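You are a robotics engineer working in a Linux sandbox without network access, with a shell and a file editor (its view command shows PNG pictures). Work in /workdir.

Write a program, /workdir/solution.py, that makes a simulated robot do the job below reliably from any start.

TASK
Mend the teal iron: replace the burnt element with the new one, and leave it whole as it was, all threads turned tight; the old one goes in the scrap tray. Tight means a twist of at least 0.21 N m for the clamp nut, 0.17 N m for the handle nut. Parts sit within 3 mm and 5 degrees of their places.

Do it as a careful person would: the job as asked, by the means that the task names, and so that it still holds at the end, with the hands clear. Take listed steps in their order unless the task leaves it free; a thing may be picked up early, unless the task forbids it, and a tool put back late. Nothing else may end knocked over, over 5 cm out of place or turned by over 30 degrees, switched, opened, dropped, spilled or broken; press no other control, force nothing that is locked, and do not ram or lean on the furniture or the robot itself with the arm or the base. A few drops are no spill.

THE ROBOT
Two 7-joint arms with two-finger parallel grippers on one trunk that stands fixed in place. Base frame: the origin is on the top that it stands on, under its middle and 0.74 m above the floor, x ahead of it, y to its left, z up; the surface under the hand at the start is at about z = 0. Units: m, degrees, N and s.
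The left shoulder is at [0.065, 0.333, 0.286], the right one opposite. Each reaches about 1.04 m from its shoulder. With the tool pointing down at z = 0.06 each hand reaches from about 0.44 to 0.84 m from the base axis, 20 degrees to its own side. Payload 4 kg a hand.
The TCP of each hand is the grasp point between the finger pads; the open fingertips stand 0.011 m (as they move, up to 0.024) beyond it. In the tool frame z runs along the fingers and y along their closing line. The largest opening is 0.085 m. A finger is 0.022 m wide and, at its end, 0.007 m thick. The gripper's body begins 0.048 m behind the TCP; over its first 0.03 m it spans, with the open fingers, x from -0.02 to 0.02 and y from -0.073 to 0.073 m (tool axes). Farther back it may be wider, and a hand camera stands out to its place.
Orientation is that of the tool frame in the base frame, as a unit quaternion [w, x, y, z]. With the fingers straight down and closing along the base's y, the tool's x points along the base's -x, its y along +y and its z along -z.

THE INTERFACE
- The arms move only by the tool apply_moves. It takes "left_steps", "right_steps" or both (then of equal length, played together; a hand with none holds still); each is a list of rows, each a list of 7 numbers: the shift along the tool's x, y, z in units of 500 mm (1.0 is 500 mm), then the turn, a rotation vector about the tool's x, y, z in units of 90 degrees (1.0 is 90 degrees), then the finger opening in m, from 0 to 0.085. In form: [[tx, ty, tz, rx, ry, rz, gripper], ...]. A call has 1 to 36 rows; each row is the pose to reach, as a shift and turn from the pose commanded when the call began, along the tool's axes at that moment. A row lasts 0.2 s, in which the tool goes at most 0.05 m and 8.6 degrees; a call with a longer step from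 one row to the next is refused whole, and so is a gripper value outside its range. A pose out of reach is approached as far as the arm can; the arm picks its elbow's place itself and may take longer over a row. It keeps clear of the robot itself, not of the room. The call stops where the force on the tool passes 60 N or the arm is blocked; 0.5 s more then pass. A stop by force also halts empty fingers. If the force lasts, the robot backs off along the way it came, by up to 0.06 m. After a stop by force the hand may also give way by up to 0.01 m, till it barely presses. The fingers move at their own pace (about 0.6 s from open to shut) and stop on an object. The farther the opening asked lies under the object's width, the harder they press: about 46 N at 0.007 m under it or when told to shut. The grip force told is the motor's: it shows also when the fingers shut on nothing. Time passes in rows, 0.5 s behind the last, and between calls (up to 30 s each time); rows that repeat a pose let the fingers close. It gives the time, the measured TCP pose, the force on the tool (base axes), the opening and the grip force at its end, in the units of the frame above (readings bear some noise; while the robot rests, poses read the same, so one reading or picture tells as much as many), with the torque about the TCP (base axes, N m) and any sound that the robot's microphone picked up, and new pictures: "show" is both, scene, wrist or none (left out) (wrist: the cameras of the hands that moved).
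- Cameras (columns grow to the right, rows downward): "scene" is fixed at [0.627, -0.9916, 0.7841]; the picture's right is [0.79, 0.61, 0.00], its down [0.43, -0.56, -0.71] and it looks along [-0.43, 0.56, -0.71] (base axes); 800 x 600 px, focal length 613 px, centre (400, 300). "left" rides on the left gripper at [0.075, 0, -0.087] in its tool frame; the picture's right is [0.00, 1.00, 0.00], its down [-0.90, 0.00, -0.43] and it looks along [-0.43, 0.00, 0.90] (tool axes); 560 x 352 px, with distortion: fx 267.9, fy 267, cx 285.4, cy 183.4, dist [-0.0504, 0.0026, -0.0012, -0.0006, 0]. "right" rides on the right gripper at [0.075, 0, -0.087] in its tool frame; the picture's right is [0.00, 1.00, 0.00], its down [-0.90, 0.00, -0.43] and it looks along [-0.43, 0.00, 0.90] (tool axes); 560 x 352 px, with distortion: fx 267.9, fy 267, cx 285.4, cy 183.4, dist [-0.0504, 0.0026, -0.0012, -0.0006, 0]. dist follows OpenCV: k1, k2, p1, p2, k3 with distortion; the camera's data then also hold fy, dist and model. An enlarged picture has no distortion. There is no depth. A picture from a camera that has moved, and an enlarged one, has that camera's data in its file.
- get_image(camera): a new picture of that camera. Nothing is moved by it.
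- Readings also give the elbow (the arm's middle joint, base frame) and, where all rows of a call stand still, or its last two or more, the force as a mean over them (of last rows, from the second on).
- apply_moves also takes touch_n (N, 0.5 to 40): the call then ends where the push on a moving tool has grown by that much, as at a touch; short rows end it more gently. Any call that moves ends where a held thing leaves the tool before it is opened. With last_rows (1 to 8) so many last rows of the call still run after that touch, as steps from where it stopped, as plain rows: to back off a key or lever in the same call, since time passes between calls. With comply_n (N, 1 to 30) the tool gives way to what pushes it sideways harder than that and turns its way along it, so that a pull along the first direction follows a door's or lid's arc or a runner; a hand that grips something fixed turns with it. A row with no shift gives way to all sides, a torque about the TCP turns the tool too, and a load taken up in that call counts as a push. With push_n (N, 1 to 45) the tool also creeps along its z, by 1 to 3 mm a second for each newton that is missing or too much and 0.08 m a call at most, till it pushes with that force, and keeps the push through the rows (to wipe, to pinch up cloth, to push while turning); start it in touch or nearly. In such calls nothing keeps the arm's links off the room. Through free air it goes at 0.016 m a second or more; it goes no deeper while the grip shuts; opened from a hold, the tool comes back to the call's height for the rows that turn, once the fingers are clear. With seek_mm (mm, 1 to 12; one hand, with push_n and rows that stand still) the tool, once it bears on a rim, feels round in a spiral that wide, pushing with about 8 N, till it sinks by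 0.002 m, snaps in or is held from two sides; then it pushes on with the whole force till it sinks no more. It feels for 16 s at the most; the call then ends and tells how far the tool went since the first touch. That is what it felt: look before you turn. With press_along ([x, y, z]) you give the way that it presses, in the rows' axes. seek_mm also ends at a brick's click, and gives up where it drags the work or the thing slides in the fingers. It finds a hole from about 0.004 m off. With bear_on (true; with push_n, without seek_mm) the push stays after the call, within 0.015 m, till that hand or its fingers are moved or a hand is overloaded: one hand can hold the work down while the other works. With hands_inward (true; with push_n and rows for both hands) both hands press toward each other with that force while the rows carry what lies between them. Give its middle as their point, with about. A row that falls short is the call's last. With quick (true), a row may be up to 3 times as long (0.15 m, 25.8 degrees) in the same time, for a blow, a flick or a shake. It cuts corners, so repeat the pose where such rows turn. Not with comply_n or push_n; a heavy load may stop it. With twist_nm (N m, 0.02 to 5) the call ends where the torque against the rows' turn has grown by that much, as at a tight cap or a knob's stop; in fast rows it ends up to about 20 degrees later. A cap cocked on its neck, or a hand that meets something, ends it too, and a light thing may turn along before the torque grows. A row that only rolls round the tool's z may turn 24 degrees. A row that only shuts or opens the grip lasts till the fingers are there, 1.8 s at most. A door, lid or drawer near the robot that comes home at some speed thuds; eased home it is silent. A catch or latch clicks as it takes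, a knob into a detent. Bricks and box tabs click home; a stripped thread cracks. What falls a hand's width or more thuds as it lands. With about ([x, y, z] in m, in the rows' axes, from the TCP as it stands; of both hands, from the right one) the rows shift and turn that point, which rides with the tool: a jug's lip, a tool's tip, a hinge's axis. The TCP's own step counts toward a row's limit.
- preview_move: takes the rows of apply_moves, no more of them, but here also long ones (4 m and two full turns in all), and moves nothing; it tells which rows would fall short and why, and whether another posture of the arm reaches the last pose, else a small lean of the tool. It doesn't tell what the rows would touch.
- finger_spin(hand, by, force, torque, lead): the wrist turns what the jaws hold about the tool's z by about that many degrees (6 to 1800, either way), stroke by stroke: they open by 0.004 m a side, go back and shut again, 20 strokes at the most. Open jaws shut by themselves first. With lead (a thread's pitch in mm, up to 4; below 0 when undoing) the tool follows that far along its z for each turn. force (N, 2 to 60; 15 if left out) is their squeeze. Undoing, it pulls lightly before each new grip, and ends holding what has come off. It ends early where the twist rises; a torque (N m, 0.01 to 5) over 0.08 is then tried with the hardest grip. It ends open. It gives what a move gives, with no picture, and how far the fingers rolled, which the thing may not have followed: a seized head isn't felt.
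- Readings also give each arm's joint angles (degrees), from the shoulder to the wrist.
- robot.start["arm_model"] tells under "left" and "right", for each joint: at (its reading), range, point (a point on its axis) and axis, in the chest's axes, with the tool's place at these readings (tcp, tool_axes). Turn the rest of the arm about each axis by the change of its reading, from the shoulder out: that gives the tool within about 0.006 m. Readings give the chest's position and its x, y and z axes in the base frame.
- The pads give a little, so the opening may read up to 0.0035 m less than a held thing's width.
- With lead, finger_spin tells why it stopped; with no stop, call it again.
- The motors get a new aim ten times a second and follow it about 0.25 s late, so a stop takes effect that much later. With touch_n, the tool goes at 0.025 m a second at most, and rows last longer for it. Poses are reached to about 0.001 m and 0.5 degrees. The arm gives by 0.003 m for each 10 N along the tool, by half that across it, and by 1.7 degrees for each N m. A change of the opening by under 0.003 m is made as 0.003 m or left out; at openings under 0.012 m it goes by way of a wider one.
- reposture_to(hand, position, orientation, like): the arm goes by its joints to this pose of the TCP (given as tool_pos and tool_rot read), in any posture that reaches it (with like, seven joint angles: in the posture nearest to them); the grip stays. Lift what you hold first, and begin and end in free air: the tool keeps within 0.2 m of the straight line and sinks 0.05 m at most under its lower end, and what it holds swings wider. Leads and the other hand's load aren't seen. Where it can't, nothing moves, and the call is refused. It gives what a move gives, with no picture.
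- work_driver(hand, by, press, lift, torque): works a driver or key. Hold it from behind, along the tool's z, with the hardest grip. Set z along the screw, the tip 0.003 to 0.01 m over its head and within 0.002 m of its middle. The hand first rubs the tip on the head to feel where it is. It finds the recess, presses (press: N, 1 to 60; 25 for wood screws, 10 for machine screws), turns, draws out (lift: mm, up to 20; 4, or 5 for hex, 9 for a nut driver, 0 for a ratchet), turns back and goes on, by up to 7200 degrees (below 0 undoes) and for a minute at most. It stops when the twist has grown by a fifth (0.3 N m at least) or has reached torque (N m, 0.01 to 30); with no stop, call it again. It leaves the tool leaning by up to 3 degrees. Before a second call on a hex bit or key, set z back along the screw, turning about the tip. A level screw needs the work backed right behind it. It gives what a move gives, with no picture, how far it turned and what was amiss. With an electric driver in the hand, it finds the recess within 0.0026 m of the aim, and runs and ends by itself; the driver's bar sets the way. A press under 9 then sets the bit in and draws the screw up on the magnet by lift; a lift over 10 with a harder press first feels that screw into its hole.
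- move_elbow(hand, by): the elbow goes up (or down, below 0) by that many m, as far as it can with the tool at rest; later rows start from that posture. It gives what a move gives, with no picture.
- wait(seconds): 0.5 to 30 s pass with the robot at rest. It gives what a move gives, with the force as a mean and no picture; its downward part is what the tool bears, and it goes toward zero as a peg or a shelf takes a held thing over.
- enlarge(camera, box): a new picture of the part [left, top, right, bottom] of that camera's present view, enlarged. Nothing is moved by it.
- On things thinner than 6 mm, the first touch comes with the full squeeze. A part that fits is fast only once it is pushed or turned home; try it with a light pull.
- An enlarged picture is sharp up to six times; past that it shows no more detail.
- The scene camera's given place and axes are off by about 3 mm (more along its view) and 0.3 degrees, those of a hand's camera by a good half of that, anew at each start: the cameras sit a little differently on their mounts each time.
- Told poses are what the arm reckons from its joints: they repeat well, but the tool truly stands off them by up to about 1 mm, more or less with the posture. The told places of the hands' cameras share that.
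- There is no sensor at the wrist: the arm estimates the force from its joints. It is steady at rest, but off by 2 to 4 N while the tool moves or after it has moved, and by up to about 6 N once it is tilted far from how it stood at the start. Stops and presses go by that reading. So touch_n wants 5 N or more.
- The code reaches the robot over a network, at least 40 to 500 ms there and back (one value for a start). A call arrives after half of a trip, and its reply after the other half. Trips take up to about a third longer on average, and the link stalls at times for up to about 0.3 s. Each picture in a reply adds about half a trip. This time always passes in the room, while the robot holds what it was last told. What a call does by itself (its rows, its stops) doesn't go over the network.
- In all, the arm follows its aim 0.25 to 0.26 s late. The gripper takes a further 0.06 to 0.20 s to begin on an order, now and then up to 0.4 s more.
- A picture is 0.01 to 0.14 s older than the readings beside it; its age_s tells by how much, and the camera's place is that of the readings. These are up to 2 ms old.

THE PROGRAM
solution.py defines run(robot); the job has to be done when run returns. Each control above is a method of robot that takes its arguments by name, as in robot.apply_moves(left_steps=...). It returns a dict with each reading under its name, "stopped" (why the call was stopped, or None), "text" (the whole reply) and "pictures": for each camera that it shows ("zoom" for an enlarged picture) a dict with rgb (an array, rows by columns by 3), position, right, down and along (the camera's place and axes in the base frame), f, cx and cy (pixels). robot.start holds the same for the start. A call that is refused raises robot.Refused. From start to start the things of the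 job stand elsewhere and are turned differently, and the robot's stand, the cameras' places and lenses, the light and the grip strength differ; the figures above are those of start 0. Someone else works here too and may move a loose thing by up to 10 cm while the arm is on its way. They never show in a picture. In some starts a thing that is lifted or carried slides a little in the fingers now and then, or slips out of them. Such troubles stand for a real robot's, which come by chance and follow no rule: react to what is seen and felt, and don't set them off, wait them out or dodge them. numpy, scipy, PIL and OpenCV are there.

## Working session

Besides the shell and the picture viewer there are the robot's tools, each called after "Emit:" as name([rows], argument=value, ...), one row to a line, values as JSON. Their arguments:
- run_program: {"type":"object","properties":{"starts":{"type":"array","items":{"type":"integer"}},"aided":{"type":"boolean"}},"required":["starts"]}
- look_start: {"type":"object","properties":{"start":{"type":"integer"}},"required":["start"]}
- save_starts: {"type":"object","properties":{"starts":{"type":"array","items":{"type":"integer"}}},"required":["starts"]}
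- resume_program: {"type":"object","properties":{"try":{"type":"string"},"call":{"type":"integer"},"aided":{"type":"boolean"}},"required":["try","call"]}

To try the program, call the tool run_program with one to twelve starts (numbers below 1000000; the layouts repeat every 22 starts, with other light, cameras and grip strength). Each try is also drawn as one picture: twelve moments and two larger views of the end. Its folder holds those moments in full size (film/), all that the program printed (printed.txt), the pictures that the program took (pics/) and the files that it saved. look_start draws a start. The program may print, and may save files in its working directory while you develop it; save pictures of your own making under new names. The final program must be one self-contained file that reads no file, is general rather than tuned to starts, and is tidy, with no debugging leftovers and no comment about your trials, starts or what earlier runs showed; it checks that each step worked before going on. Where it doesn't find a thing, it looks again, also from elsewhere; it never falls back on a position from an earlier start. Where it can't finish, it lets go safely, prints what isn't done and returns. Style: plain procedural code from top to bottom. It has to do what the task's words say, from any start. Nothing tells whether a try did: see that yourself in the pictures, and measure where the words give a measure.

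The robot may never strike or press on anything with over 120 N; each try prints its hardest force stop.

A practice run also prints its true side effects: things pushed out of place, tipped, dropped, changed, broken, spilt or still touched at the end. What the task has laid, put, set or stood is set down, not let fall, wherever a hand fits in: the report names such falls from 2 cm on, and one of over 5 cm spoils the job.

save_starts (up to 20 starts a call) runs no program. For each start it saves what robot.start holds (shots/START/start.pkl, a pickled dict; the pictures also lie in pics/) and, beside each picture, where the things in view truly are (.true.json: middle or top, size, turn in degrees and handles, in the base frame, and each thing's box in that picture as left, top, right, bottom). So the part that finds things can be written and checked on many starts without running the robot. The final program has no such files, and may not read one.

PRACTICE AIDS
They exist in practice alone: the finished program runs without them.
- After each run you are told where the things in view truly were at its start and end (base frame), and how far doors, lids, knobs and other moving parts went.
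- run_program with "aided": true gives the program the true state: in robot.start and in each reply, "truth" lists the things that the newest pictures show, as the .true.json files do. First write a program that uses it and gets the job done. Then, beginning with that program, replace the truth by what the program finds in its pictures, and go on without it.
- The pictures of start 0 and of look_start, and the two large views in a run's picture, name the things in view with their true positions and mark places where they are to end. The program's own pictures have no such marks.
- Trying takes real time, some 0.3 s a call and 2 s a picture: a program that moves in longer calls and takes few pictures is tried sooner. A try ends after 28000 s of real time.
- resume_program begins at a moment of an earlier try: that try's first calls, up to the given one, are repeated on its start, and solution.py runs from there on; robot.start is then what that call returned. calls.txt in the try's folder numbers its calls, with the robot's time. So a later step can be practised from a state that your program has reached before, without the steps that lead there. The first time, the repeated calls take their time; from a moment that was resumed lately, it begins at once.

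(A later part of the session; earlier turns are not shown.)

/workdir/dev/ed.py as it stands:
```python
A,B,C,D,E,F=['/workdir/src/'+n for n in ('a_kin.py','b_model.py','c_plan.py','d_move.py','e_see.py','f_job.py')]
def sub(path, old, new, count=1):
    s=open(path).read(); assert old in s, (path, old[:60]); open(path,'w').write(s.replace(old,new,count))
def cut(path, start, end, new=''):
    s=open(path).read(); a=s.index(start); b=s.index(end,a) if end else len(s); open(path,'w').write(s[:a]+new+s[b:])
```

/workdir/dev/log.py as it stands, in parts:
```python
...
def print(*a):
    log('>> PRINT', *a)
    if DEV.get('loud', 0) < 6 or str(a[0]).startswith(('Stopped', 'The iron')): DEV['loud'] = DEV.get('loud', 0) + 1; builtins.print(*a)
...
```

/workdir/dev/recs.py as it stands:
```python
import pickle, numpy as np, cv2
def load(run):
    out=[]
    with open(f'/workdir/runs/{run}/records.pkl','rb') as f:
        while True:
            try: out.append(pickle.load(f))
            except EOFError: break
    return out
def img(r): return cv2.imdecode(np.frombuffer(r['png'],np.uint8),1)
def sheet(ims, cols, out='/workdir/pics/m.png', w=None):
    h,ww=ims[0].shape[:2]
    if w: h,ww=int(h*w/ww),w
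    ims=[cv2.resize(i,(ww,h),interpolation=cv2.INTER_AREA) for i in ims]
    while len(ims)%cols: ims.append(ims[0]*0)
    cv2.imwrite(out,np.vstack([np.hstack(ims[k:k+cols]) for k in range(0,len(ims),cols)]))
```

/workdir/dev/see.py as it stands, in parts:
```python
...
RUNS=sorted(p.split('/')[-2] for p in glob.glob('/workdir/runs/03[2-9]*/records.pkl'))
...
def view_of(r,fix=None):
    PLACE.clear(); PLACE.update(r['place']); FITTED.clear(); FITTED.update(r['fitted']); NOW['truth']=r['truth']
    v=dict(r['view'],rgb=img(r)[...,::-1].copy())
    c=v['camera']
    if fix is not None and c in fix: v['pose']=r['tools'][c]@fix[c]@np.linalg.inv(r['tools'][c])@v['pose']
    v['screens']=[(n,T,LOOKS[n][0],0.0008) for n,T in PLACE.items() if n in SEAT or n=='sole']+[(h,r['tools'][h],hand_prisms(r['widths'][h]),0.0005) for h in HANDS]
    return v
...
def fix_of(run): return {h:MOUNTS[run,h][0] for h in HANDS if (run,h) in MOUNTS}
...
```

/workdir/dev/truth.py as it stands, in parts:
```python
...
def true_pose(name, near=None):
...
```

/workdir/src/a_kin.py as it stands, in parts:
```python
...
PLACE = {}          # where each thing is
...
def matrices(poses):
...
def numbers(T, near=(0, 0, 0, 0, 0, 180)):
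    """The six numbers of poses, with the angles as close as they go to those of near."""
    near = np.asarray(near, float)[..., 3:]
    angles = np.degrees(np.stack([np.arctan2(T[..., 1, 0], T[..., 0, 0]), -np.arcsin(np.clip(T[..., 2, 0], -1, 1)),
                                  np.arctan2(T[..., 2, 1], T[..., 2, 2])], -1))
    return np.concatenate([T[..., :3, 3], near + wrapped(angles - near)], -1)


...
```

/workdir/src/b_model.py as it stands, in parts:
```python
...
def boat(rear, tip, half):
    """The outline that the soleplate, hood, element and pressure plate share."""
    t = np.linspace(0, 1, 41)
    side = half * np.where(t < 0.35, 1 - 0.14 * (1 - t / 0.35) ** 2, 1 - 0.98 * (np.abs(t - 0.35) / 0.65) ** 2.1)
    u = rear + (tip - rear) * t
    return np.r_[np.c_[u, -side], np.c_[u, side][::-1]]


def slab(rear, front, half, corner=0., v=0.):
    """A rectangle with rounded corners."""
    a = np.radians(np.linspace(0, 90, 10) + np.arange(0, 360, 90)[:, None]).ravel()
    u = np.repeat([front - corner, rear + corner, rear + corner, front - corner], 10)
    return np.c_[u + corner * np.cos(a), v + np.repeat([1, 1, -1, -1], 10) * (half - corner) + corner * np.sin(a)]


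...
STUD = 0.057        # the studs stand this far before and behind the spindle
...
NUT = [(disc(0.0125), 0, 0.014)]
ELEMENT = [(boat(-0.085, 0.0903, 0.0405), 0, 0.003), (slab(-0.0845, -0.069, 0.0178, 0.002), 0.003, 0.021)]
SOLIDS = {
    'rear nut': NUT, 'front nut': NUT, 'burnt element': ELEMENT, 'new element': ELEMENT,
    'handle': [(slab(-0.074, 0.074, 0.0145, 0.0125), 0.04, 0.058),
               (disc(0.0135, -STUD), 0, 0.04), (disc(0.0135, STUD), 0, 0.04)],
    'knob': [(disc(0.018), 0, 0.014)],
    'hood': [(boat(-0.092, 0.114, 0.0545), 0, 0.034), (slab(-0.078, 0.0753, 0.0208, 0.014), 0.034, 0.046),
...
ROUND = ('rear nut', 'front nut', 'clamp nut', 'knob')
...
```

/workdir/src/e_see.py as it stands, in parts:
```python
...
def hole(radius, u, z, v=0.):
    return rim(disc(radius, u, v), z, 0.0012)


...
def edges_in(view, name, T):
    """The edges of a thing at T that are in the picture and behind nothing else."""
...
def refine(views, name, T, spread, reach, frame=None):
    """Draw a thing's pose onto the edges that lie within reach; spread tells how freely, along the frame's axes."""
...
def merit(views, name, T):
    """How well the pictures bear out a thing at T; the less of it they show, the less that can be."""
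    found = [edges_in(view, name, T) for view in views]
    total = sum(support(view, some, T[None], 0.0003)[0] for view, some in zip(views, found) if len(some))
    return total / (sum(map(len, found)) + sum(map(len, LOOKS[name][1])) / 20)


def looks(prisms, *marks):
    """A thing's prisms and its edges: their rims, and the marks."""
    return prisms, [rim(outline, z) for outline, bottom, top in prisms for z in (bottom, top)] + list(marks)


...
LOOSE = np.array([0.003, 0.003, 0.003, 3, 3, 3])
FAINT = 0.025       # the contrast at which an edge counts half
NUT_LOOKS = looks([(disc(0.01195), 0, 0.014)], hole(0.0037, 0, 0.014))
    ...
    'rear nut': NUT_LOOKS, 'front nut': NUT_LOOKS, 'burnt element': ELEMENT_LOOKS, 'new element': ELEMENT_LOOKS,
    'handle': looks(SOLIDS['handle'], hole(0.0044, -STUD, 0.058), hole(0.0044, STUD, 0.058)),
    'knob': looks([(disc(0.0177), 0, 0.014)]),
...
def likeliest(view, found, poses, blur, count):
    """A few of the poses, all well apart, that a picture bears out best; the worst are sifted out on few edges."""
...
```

```bash
cd /workdir && python - <<'E'
exec(open('dev/ed.py').read())
sub(E,"""    'handle': looks(SOLIDS['handle'], hole(0.0044, -STUD, 0.058), hole(0.0044, STUD, 0.058)),""","""    'handle': looks([(slab(-0.074, 0.074, 0.0144, 0.0125), 0.04, 0.0572), *SOLIDS['handle'][1:]],
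                    hole(0.00445, -STUD, 0.058), hole(0.00445, STUD, 0.058)),""")
sub(B,"boat(-0.085, 0.0903, 0.0405)","boat(-0.085, 0.0903, 0.0404)")
E
cat >> src/e_see.py <<'E'


def fitted_in_hand(view, name, T, frame):
    """The same for a held part, which may have slid along the pads, or swung between them."""
    slides = np.arange(-0.012, 0.0121, 0.001)
    grid = np.stack(np.meshgrid(slides, [0], slides, [0], np.arange(-12, 13, 1.5) * (name not in ROUND), [0]), -1)
    poses = frame @ matrices(grid.reshape(-1, 6)) @ np.linalg.inv(frame) @ T
    starts = likeliest(view, edges_in(view, name, T), poses, 0.0006, 3)
    fits = [refine([view], name, start, HELD * [1, 1, 1, name not in ROUND, 1, 1], 0.002, frame) for start in [T] + starts]
    return max(((merit([view], name, T), T) for T in fits), key=lambda pair: pair[0])
E
sed -i 's/^FAINT = 0.025 /HELD = np.array([0.002, 0.001, 0.002, 1, 2, 0.5])\nFAINT = 0.025 /' src/e_see.py
cat > dev/t_held.py <<'E'
from see import *
rows=[]
for run in RUNS[int(sys.argv[1])::2]:
    R=load(run); fix=fix_of(run)
    for i,r in enumerate(R):
        n=r['name']
        if r['kind']!='held' or r['view']['camera'] not in fix: continue
        v=view_of(r,fix); T0=PLACE[n]; Tt,t=true_pose(n); t0=time.time()
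        m,T=fitted_in_hand(v,n,T0,r['tools'][v['camera']]); dt=time.time()-t0
        d=numbers(np.linalg.inv(T0)@T,(0,)*6)*[1000,1000,1000,1,1,1]; dtr=(np.linalg.inv(T0)@Tt)[:3,3]*1000 if Tt is not None else np.zeros(3)
        rows.append((run,i,n,m,*d,*dtr,t['tilt'] if t else 0,dt))
pickle.dump(rows,open(f'/tmp/s{sys.argv[1]}.pkl','wb'))
E
cat > dev/t_rep2.py <<'E'
import pickle,numpy as np
np.set_printoptions(precision=1,suppress=True,linewidth=200)
rows=sum((pickle.load(open(f'/tmp/s{k}.pkl','rb')) for k in (0,1)),[])
for key in sorted({r[2] for r in rows}):
    a=np.array([r[3:] for r in rows if r[2]==key and max(map(abs,r[10:13]))<2.2])
    print('%-14s n=%3d merit min %.2f med %.2f | mean %s sd %s max %s %.1fs'%(key,len(a),a[:,0].min(),np.median(a[:,0]),a[:,1:7].mean(0),a[:,1:7].std(0),np.abs(a[:,1:7]).max(0),a[:,-1].mean()))
for r in rows:
    if max(map(abs,r[10:13]))>=2.2 or max(map(abs,r[4:7]))>2.8 or r[3]<0.42: print(r[0][4:],r[1],r[2],'%.2f'%r[3],np.array(r[4:10]),'truth',np.array(r[10:14]))
E
(python dev/t_held.py 0 & python dev/t_held.py 1; wait); python dev/t_rep2.py
```

```text
burnt element  n= 11 merit min 0.54 med 0.62 | mean [ 0.  -0.3  0.8 -0.1 -0.   0. ] sd [1.2 0.8 1.2 0.3 0.2 0.2] max [2.3 1.7 2.6 0.6 0.4 0.3] 1.0s
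clamp nut      n= 23 merit min 0.48 med 0.55 | mean [ 1.5 -0.9 -2.7  0.  -0.6 -0.5] sd [2.2 2.8 1.9 0.  0.9 1.2] max [5.6 6.  5.2 0.  2.  2.7] 0.7s
front nut      n= 20 merit min 0.36 med 0.47 | mean [-0.9 -0.6 -2.5  0.   0.4 -0.2] sd [3.8 2.5 3.1 0.  0.9 0.8] max [8.2 5.6 9.6 0.  1.7 1.9] 0.7s
handle         n= 20 merit min 0.39 med 0.71 | mean [-0.7  0.  -0.5 -0.   0.8  0. ] sd [2.1 0.5 2.  0.2 1.8 0.1] max [5.4 1.2 5.5 0.5 4.9 0.2] 0.8s
hood           n= 18 merit min 0.62 med 0.66 | mean [-0.5 -0.2  0.9 -0.   0.7 -0.1] sd [0.9 0.7 0.9 0.3 0.9 0.4] max [2.2 1.3 2.6 0.6 2.2 1. ] 0.8s
knob           n= 21 merit min 0.44 med 0.53 | mean [ 0.5 -0.  -1.8 -0.  -0.5  0. ] sd [1.9 0.7 1.1 0.  1.2 0.2] max [5.  1.5 4.1 0.  3.2 0.4] 0.7s
new element    n= 12 merit min 0.57 med 0.63 | mean [-0.3 -0.3  1.2 -0.   0.1  0.1] sd [0.9 1.1 0.8 0.3 0.4 0.5] max [1.8 1.7 2.2 0.6 0.8 1.2] 0.9s
plate          n= 22 merit min 0.66 med 0.74 | mean [0.1 0.  0.2 0.1 0.3 0.1] sd [0.7 0.8 0.7 0.3 0.4 0.1] max [1.8 1.5 1.5 0.5 1.9 0.3] 0.8s
rear nut       n= 17 merit min 0.38 med 0.51 | mean [-2.  -0.1 -2.1  0.   0.6  0.1] sd [3.2 2.6 4.5 0.  0.8 0.7] max [ 7.3  6.7 10.2  0.   1.6  1.8] 0.7s
start12 18 rear nut 0.57 [-4.6  6.7 -6.3  0.   1.1  1.8] truth [-1.7  0.   0.1  0. ]
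start23 42 clamp nut 0.70 [ 2.4 -6.  -3.4  0.  -1.1 -2.1] truth [-0.1 -0.7  0.6  0. ]
start23 66 clamp nut 0.53 [ 5.  -4.1 -4.1  0.  -1.6 -1.1] truth [-0.4 -0.1  0.8  0. ]
start23 80 handle 0.39 [-5.4 -0.7  4.3 -0.5  4.6  0. ] truth [ 0.3 -0.4  0.2  0. ]
start23 84 front nut 0.36 [ 8.2 -0.4 -9.6 -0.  -0.4 -0. ] truth [-0.8 -0.3 -0.4  0. ]
start23 122 rear nut 0.38 [-0.5 -1.   0.8  0.   1.1 -0. ] truth [-0.3 -0.1  0.   0. ]
start25 18 rear nut 0.43 [-5.7 -3.4 -6.9 -0.   1.6 -0.9] truth [ 0.4 -0.7  0.4  0. ]
start25 42 clamp nut 0.64 [-2.6 -3.4 -5.2 -0.   1.3 -2. ] truth [-0.1  0.2 -0.3  0. ]
start25 66 clamp nut 0.52 [ 2.4  4.7 -3.4 -0.  -0.8  1.6] truth [ 0.4 -0.5  0.6  0. ]
start25 84 front nut 0.47 [-5.1  0.1 -4.1  0.   1.5 -0. ] truth [ 0.4 -0.4  0.1  0. ]
start25 120 rear nut 0.48 [ 4.1  0.6  7.7  0.  -1.6  0.1] truth [-0.8 -0.7  0.5  0. ]
start30 40 front nut 0.43 [-6.2  0.2 -3.9  0.   1.1 -0.1] truth [0.3 0.  0.2 0. ]
start30 91 clamp nut 0.50 [ 2.2 -0.  -3.1  0.  -1.2 -0. ] truth [-0.7 -0.1  0.   0. ]
start30 142 front nut 0.48 [-7.9  4.7 -4.5  0.   1.7  1. ] truth [ 0.5 -0.1  0.6  0. ]
start32 18 rear nut 0.47 [-4.1 -0.3 -5.  -0.   0.2 -0. ] truth [-0.   0.2 -0.7  0. ]
start32 38 front nut 0.46 [-1.5 -4.1 -2.7 -0.   0.6 -1.2] truth [-0.1  0.5  0.2  0. ]
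start32 60 clamp nut 0.68 [ 5.6 -2.4 -3.5  0.  -2.  -1. ] truth [ 0.4 -0.4 -0.3  0. ]
start32 76 new element 0.69 [ 0.7 -2.3 -6.8  0.1  0.4 -0.5] truth [-0.7 -0.6 -8.7  2. ]
start32 87 plate 0.79 [ 0.2 -0.7 -1.4 -0.1  4.9 -0.1] truth [-0.8 -0.2 -3.7  5. ]
start32 91 clamp nut 0.61 [ 4.  -2.2 -1.6  0.  -1.1 -0.7] truth [ 0.1 -0.5 -0.2  0. ]
start32 123 front nut 0.51 [ 5.4  0.1 -2.9  0.  -1.7  0. ] truth [-0.3 -0.   0.5  1. ]
start32 137 rear nut 0.39 [ 0.4 -1.1  0.4 -0.   1.3 -0. ] truth [ 0.6 -0.7  0.1  0. ]
start35 18 rear nut 0.52 [-7.3 -0.5 -5.5  0.   1.6 -0. ] truth [-0.4 -0.   0.4  0. ]
start35 46 front nut 0.54 [-3.5 -5.2 -5.3 -0.   1.  -1.5] truth [0.3 0.5 0.6 0. ]
start35 58 hood 0.70 [ 0.2 -1.6 -3.3  0.2 -0.2 -0.1] truth [ 0.4  0.1 -5.6  1. ]
start3 18 rear nut 0.47 [ -7.1  -4.4 -10.2  -0.    0.8  -0.5] truth [-1.4 -0.4 -0.5  0. ]
start3 24 front nut 0.47 [-3.2 -5.6 -5.9 -0.   1.1 -1.9] truth [-0.6 -0.4  0.1  0. ]
start3 32 knob 0.53 [ 5.   0.3 -4.1  0.  -3.2  0.1] truth [-0.6  0.4 -0.1  1. ]
start3 42 clamp nut 0.63 [-0.6 -3.  -2.8 -0.   0.8 -1.6] truth [-0.1  0.1 -0.4  0. ]
start3 66 clamp nut 0.51 [ 1.9  3.4 -3.2 -0.  -0.6  1.1] truth [-0.3 -0.7 -0.3  0. ]
start24 28 rear nut 0.46 [ 1.7 -0.  -3.9  0.  -0.7 -0. ] truth [ 0.1 -0.3 -0.4  0. ]
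start24 130 front nut 0.46 [-2.7  4.9 -4.8  0.   1.   1.7] truth [-0.7 -0.3  0.2  0. ]
start28 18 rear nut 0.53 [-2.9 -1.6 -4.8 -0.   1.6 -0.9] truth [0.4 0.4 0.4 0. ]
start28 70 clamp nut 0.74 [ 2.7 -2.1 -5.2  0.  -1.3 -1.9] truth [-0.2  0.4 -0.6  0. ]
start28 81 burnt element 0.72 [-0.9  0.3 -2.8  0.2  3.3  0. ] truth [-0.3 -0.7 -4.   3. ]
start28 87 new element 0.51 [-0.4  0.4 -3.2  0.2  2.7  0.1] truth [-0.8  0.8 -3.2  2. ]
start28 106 hood 0.62 [-1.3  1.7 -1.6 -0.   0.6  0.1] truth [-0.5  0.5 -3.8  1. ]
start31 32 handle 0.69 [-4.2  0.3 -5.5 -0.1  4.5  0. ] truth [-0.6  1.  -0.5  0. ]
start31 46 clamp nut 0.59 [ 1.2  2.4 -2.9 -0.  -0.6  1. ] truth [-0.6 -0.5 -0.3  0. ]
start31 130 handle 0.69 [-5.2  0.5  3.  -0.2  4.9  0.1] truth [0.1 0.8 0.8 0. ]
start34 18 rear nut 0.55 [-2.9  5.  -4.7  0.   1.   1.8] truth [ 0.4 -0.8 -0.2  0. ]
start34 24 front nut 0.41 [ 3.4  0.5  2.8  0.  -0.1  0. ] truth [ 0.6  0.2 -0.8  0. ]
start34 32 knob 0.51 [-3.7 -0.1 -2.9 -0.   0.6  0.1] truth [-0.4  0.3  0.5  1. ]
start34 68 clamp nut 0.55 [ 2.   3.4 -3.9 -0.  -1.   1.9] truth [-0.2  0.4  0.   0. ]
start40 18 rear nut 0.51 [-4.3  2.5 -2.3  0.   0.7  0.4] truth [-0.   0.3  0.2  0. ]
start40 24 front nut 0.45 [-5.5 -0.2 -6.9  0.   1.4 -0.1] truth [ 0.2 -0.1 -0.1  0. ]
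start40 36 hood 0.69 [ 2.7  0.2 -6.2  0.  -1.6  0.1] truth [ 1.6 -0.1 -5.6  1. ]
start40 42 clamp nut 0.72 [ 2.3 -3.5 -3.9  0.  -1.2 -2. ] truth [-0.2 -0.  -0.6  0. ]
start40 68 clamp nut 0.69 [ 2.6 -4.1 -5.   0.  -1.6 -2.7] truth [-0.4  0.8  0.1  0. ]
start43 42 clamp nut 0.50 [-2.9 -3.  -2.8 -0.   1.1 -1.6] truth [-0.7  1.1 -0.6  0. ]
start43 66 clamp nut 0.52 [-1.7 -1.4  3.4 -0.   0.3 -0.4] truth [-1.6 -0.7  0.7  0. ]
start43 84 front nut 0.40 [ 1.1 -0.1  1.2  0.  -0.3  0.1] truth [1.  0.3 0.1 0. ]
start43 120 rear nut 0.55 [ 2.5  0.1  6.8  0.  -0.5 -0. ] truth [-0.6  0.6  1.3  1. ]
```

```bash
cd /workdir && ls && wc -l src/*.py dev/*.py && cat build.sh && cat src/a_kin.py src/b_model.py
```

```text
__pycache__
build.sh
dev
kin.py
mk.sh
mont.py
pics
runs
shots
solution.py
src
start0
   144 src/a_kin.py
   140 src/b_model.py
   446 src/c_plan.py
   119 src/d_move.py
   283 src/e_see.py
   369 src/f_job.py
    29 dev/cam.py
     5 dev/ed.py
    16 dev/emu.py
    93 dev/lib.py
    42 dev/log.py
    31 dev/mounts.py
    86 dev/offline.py
    11 dev/omap.py
    79 dev/part1.py
    15 dev/recs.py
    34 dev/resid.py
    31 dev/see.py
    17 dev/t1.py
    17 dev/t2.py
    12 dev/t_held.py
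     6 dev/t_rep.py
     8 dev/t_rep2.py
    20 dev/t_sight.py
    75 dev/truth.py
    13 dev/z.py
  2141 total
#!/bin/sh
# build.sh final | log | truth
cd /workdir; cat src/[a-f]*.py > solution.py
[ "$1" = truth ] && cat dev/truth.py >> solution.py
[ "$1" != final ] && cat dev/log.py >> solution.py
[ -n "$2" ] && cat "$2" >> solution.py
python -m py_compile solution.py
"""Mend the teal iron: take it apart, swap the element, and put it together again.

Lengths are in m and angles in degrees, but for joint angles (radians). A pose is a 4 x 4 matrix or, where it
is to be interpolated, the six numbers x, y, z, yaw, pitch, roll. A part's own frame has its origin in the
middle of its bottom face, x toward the iron's tip and z up.
"""
import itertools

import cv2
import numpy as np
from scipy.spatial import cKDTree
from scipy.spatial.transform import Rotation

HANDS = ('left', 'right')
OTHER = {'left': 'right', 'right': 'left'}
WRIST = 0.3095      # from the wrist joint to the TCP
WIDE = 0.085        # the largest opening

NOW = {}            # the robot and its latest readings
ARM = {}            # for each hand: its model, what it was last told and what it holds
PLACE = {}          # where each thing is
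FITTED = set()      # the parts that are on the iron
SPOT = {}           # the spot on the bench that is kept for each part
WANTED = []         # points of the bench over which a hand has to come down low
RANDOM = np.random.default_rng(0)


class Trouble(Exception):
    """A step did not work."""


class Dropped(Trouble):
    """A part has left the fingers."""


class Stuck(Trouble):
    """A part does not come off."""


# ---------------------------------------------------------------- poses and kinematics

def matrices(poses):
    poses = np.asarray(poses, float)
    flat = poses.reshape(-1, 6)
    T = np.tile(np.eye(4), (len(flat), 1, 1))
    T[:, :3, :3] = Rotation.from_euler('ZYX', flat[:, 3:], degrees=True).as_matrix()
    T[:, :3, 3] = flat[:, :3]
    return T.reshape(poses.shape[:-1] + (4, 4))


def pose(x=0., y=0., z=0., yaw=0., pitch=0., roll=0.):
    return matrices([x, y, z, yaw, pitch, roll])


def numbers(T, near=(0, 0, 0, 0, 0, 180)):
    """The six numbers of poses, with the angles as close as they go to those of near."""
    near = np.asarray(near, float)[..., 3:]
    angles = np.degrees(np.stack([np.arctan2(T[..., 1, 0], T[..., 0, 0]), -np.arcsin(np.clip(T[..., 2, 0], -1, 1)),
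                                  np.arctan2(T[..., 2, 1], T[..., 2, 2])], -1))
    return np.concatenate([T[..., :3, 3], near + wrapped(angles - near)], -1)


def wrapped(degrees):
    return (degrees + 180) % 360 - 180


def moved(T, points):
    return points @ np.swapaxes(T[..., :3, :3], -1, -2) + T[..., None, :3, 3]


def raised(six, by):
    return six + np.multiply.outer(by, [0, 0, 1, 0, 0, 0])


def hovering(six):
    """The pose above a grip from which the hand looks and comes down."""
    return raised(six, np.maximum(0.06, 0.17 - six[..., 2]))


def read_arm(start, hand):
    """The arm's joints as twists in the base frame."""
    model = start['arm_model'][hand]
    chest, tool = np.eye(4), np.eye(4)
    chest[:3, :3], chest[:3, 3] = np.array(start['chest axes']).T, start['chest position']
    tool[:3, :3], tool[:3, 3] = np.array(model['tool_axes']).T, model['tcp']
    points = np.c_[model['point'], np.ones(7)] @ chest.T
    axes = np.array(model['axis']) @ chest[:3, :3].T
    axes /= np.linalg.norm(axes, axis=1)[:, None]
    twists = np.zeros((7, 4, 4))
    twists[:, :3, :3] = np.cross(np.eye(3), axes[:, None])
    twists[:, :3, 3] = np.cross(points[:, :3], axes)
    return dict(at=np.radians(model['at']), limits=np.radians(model['range']).T, points=points, axes=axes,
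                twists=twists, tool=chest @ tool, shoulder=points[1, :3], side=1 if hand == 'right' else -1)


def forward(hand, q):
    """Tool poses, joint points and joint axes for many postures q."""
    arm = ARM[hand]
    change = (q - arm['at'])[..., None, None]
    links = np.eye(4) + np.sin(change) * arm['twists'] + (1 - np.cos(change)) * (arm['twists'] @ arm['twists'])
    for i in range(1, 7):
        links[:, i] = links[:, i - 1] @ links[:, i]
    points = np.einsum('njab,jb->nja', links[:, :, :3], arm['points'])
    axes = np.einsum('njab,jb->nja', links[:, :, :3, :3], arm['axes'])
    return links[:, 6] @ arm['tool'], points, axes


def inverse(hand, goals, q, rounds, fixed=()):
    """The postures that reach the goals from q with the least joint motion, as the robot's do, and their misses."""
    for _ in range(rounds):
        T, points, axes = forward(hand, q)
        turn = np.cross(T[:, :3, :3], goals[:, :3, :3], axis=1).sum(2) / 2
        miss = np.c_[goals[:, :3, 3] - T[:, :3, 3], 0.3 * turn]
        J = np.concatenate([np.cross(axes, T[:, None, :3, 3] - points), 0.3 * axes], 2)
        J[:, list(fixed)] = 0
        step = (J @ np.linalg.solve(J.transpose(0, 2, 1) @ J + 1e-5 * np.eye(6), miss[..., None]))[..., 0]
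        q = q + step / np.maximum(1, np.abs(step).max(1) / 0.5)[:, None]
    return q, np.linalg.norm(miss, axis=1) + np.linalg.norm(T[:, :3, :3] - goals[:, :3, :3], axis=(1, 2)) / 10


def within_limits(hand, q):
    """Whether the postures keep off the joints' ends, with the elbow well bent and not far behind the shoulder."""
    low, high = ARM[hand]['limits'] + np.radians([[3, 3, 3, 10, 3, 3, 4], [-3, -3, -3, -0.7, -3, -3, -4]])
    return ((q > low) & (q < high)).all(-1) & (q[..., 1] > -0.3)


def within_reach(hand, T, spare=0.):
    span = np.linalg.norm(T[..., :3, 3] - WRIST * T[..., :3, 2] - ARM[hand]['shoulder'], axis=-1)
    return (span > 0.24 + spare) & (span < 0.732 - spare)


def postures(hand, goals, swings):
    """For each goal and each swing of the upper arm, the posture with the elbow above the wrist."""
    arm = ARM[hand]
    swing = np.tile(np.radians(swings), len(goals))
    goals = np.repeat(goals, len(swings), axis=0)
    away = goals[:, :3, 3] - WRIST * goals[:, :3, 2] - arm['shoulder']
    bearing = np.arctan2(away[:, 1], away[:, 0])
    q = np.zeros((len(goals), 7)) + [0, 0.5, 0, 1.6, 0, 1.0, 0]
    q[:, 0], q[:, 2] = arm['side'] * bearing + 0.7 * swing, swing
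    q[:, 6] = arm['side'] * (np.arctan2(goals[:, 0, 1], -goals[:, 1, 1]) - bearing)
    q = inverse(hand, goals, q, 14, fixed=[2])[0]
    return (q + np.pi) % (2 * np.pi) - np.pi


# ---------------------------------------------------------------- the things and their shapes

def boat(rear, tip, half):
    """The outline that the soleplate, hood, element and pressure plate share."""
    t = np.linspace(0, 1, 41)
    side = half * np.where(t < 0.35, 1 - 0.14 * (1 - t / 0.35) ** 2, 1 - 0.98 * (np.abs(t - 0.35) / 0.65) ** 2.1)
    u = rear + (tip - rear) * t
    return np.r_[np.c_[u, -side], np.c_[u, side][::-1]]


def slab(rear, front, half, corner=0., v=0.):
    """A rectangle with rounded corners."""
    a = np.radians(np.linspace(0, 90, 10) + np.arange(0, 360, 90)[:, None]).ravel()
    u = np.repeat([front - corner, rear + corner, rear + corner, front - corner], 10)
    return np.c_[u + corner * np.cos(a), v + np.repeat([1, 1, -1, -1], 10) * (half - corner) + corner * np.sin(a)]


def disc(radius, u=0., v=0.):
    return slab(u - radius, u + radius, radius, radius, v)


STUD = 0.057        # the studs stand this far before and behind the spindle
STUD_TOP = 0.132
SPINDLE_TOP = 0.072

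# Each thing as upright prisms: outline, bottom, top.
NUT = [(disc(0.0125), 0, 0.014)]
ELEMENT = [(boat(-0.085, 0.0903, 0.0404), 0, 0.003), (slab(-0.0845, -0.069, 0.0178, 0.002), 0.003, 0.021)]
SOLIDS = {
    'rear nut': NUT, 'front nut': NUT, 'burnt element': ELEMENT, 'new element': ELEMENT,
    'handle': [(slab(-0.074, 0.074, 0.0145, 0.0125), 0.04, 0.058),
               (disc(0.0135, -STUD), 0, 0.04), (disc(0.0135, STUD), 0, 0.04)],
    'knob': [(disc(0.018), 0, 0.014)],
    'hood': [(boat(-0.092, 0.114, 0.0545), 0, 0.034), (slab(-0.078, 0.0753, 0.0208, 0.014), 0.034, 0.046),
             (slab(-0.106, -0.092, 0.012), 0.017, 0.022)],
    'clamp nut': [(disc(0.014), 0, 0.013)],
    'plate': [(boat(-0.066, 0.087, 0.029), 0, 0.011)],
    'sole': [(boat(-0.0935, 0.1155, 0.056), 0.008, 0.016), (disc(0.003), 0.016, SPINDLE_TOP),
             (disc(0.003, -STUD), 0.016, STUD_TOP), (disc(0.003, STUD), 0.016, STUD_TOP)],
    'jig': [(slab(-0.125, 0.13, 0.08), 0, 0.008), (boat(-0.109, 0.115, 0.071), 0.008, 0.016)],
    'tray': [(slab(-0.1075, 0.1075, 0.0575, 0.012), 0, 0.022)],
}
TRAY_FLOOR = 0.004
LEAFLET = np.array([[-0.21, -0.0965, 0], [0.21, -0.0965, 0], [0.21, 0.06, 0.265], [-0.21, 0.06, 0.265]])

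# Each part's place on the iron, in the order in which they come off.
SEAT = {'rear nut': pose(-STUD, z=0.12), 'front nut': pose(STUD, z=0.12), 'handle': pose(z=0.062),
        'knob': pose(z=0.062), 'hood': pose(z=0.016), 'clamp nut': pose(z=0.03), 'plate': pose(z=0.019),
        'burnt element': pose(z=0.016), 'new element': pose(z=0.016)}
ROUND = ('rear nut', 'front nut', 'clamp nut', 'knob')
PITCH = {'rear nut': 0.001, 'front nut': 0.001, 'clamp nut': 0.00125}
TURNS = 6           # about so many turns take a nut from the start of its thread to its seat

# How each part is gripped: where along it, how high the fingertips end, its width there, and the opening.
GRIP = {'rear nut': (0, 0.0025, 0.025, 0.038), 'front nut': (0, 0.0025, 0.025, 0.038),
        'handle': (0, 0.036, 0.029, 0.042), 'knob': (0, 0.002, 0.036, 0.048), 'hood': (0, 0.0365, 0.042, 0.054),
        'clamp nut': (0, 0.004, 0.028, 0.04), 'plate': (-0.012, 0.003, 0.058, 0.069),
        'burnt element': (-0.077, 0.0045, 0.036, 0.05), 'new element': (-0.077, 0.0045, 0.036, 0.05)}

# The bench, from the jig that is fixed to it: its front edge, and as boxes (from, to, front, back, height)
# the neighbours' work, and the wall with their leaflets.
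BENCH_EDGE = -0.18
KITS = [(0.335, 0.52, 0.025, 0.065, 0.014), (0.354, 0.52, 0.042, 0.048, 0.082), (0.405, 0.52, -0.12, 0, 0.042), (-0.5, -0.365, -0.13, 0.16, 0.075)]
BACKDROP = [(-0.8, 1.0, 0.5, 0.5, 0.9), (0.47, 0.9, 0.26, 0.45, 0.26), (-0.8, -0.4, 0.24, 0.45, 0.26),
            (-0.8, -0.52, -0.12, 0.16, 0.14), (0.54, 0.9, -0.12, 0.2, 0.07)]


def spaced(outline, step):
    """Points at even steps round an outline, and its direction there."""
    loop = np.r_[outline, outline[:1]]
    way = np.r_[0, np.cumsum(np.linalg.norm(np.diff(loop, axis=0), axis=1) + 1e-9)]
    count = max(8, int(way[-1] / step))
    at = (np.arange(count) + 0.5) * way[-1] / count
    before, after = (np.c_[np.interp(at + d, way, loop[:, 0]), np.interp(at + d, way, loop[:, 1])]
                     for d in (-2e-4, 2e-4))
    return (before + after) / 2, (after - before) / np.linalg.norm(after - before, axis=1)[:, None]


def filling(outline, step, inset=0.):
    """A grid of points inside an outline."""
    low, high = outline.min(0), outline.max(0)
    axes = [np.linspace(a, b, int((b - a) / step) + 3)[1:-1] for a, b in zip(low, high)]
    contour = (outline * 1000).astype(np.float32)
    return np.array([p for p in itertools.product(*axes)
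                     if cv2.pointPolygonTest(contour, (p[0] * 1000, p[1] * 1000), True) >= inset * 1000]).reshape(-1, 2)


def at_height(points, z):
    return np.c_[points, np.full(len(points), z)]


def skin(solids, step=0.008):
    """Points on the walls and tops of prisms."""
    points = []
    for outline, bottom, top in solids:
        rim = spaced(outline, step)[0]
        points += [at_height(rim, z) for z in np.linspace(top, bottom, int((top - bottom) / step) + 2)]
        points.append(at_height(filling(outline, step), top))
    return np.concatenate(points)


SKIN = {name: skin(solids) for name, solids in SOLIDS.items()}
SKIN['tray'] = np.concatenate([at_height(spaced(SOLIDS['tray'][0][0], 0.006)[0], z) for z in (0.008, 0.015, 0.022)])
SKIN['leaflet'] = np.linspace(np.linspace(*LEAFLET[:2], 29), np.linspace(*LEAFLET[:1:-1], 29), 21).reshape(-1, 3)
SKIN['kits'] = skin([(slab(a, b, (d - c) / 2, v=(c + d) / 2), 0, h) for a, b, c, d, h in KITS], 0.014)
SKIN['backdrop'] = skin([(slab(a, b, (d - c) / 2, v=(c + d) / 2), 0, h) for a, b, c, d, h in BACKDROP], 0.055)
MARGIN = {'sole': 0.001, 'jig': 0.001, 'leaflet': 0.012, 'kits': 0.008, 'backdrop': 0.035}
TRUNK = skin([(disc(0.052), 0, 0.06), (slab(-0.1, 0.095, 0.03), 0.06, 0.11), (slab(-0.07, 0.025, 0.02), 0.11, 0.9)], 0.02)


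def finger_end(opening):
    """How far the fingertips stand beyond the TCP."""
    return np.sqrt(0.05715 ** 2 - (opening / 2 - 0.0049) ** 2) - 0.0325


def hand_boxes(opening):
    """The hand as boxes in the tool frame: the fingers first, then the body and the camera."""
    y, end, knuckle = opening / 2, finger_end(opening), 0.063 + 0.13 * opening
    finger = np.array([[[-0.011, y, end - 0.02], [0.011, y + 0.0075, end]],
                       [[-0.011, y, end - 0.04], [0.011, y + 0.02, end - 0.02]],
                       [[-0.019, y - 0.005, -0.048], [0.019, y + 0.032, end - 0.04]]])
    body = [[[-0.02, -knuckle, -0.095], [0.02, knuckle, -0.048]], [[-0.037, -0.03, -0.14], [0.037, 0.03, -0.097]],
            [[-0.054, -0.017, -0.116], [-0.033, 0.017, -0.08]], [[0.063, -0.017, -0.111], [0.096, 0.017, -0.079]],
            [[0.03, -0.012, -0.125], [0.07, 0.012, -0.1]], [[0.03, -0.047, -0.16], [0.075, 0.047, -0.137]]]
    return np.sort(np.r_[finger, finger * [1, -1, 1], body], axis=1)


def corners(boxes):
    return np.array([list(itertools.product(*box.T)) for box in boxes])


def gripping(name, spin, lean, tilt=0):
    """The tool's pose in a part's frame: the hand leans about the jaws' line, which is level but for the tilt."""
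    along, tip, width, _ = GRIP[name]
    if 'element' in name and spin % 180:
        tip += 0.004
    sine = np.sin(np.radians(lean))
    return (pose(along, 0, tip + 0.011 * abs(sine) + abs(tilt) * width / 115, spin)
            @ pose(0.007 * sine, pitch=-lean, roll=180 + tilt) @ pose(z=-finger_end(width)))
```

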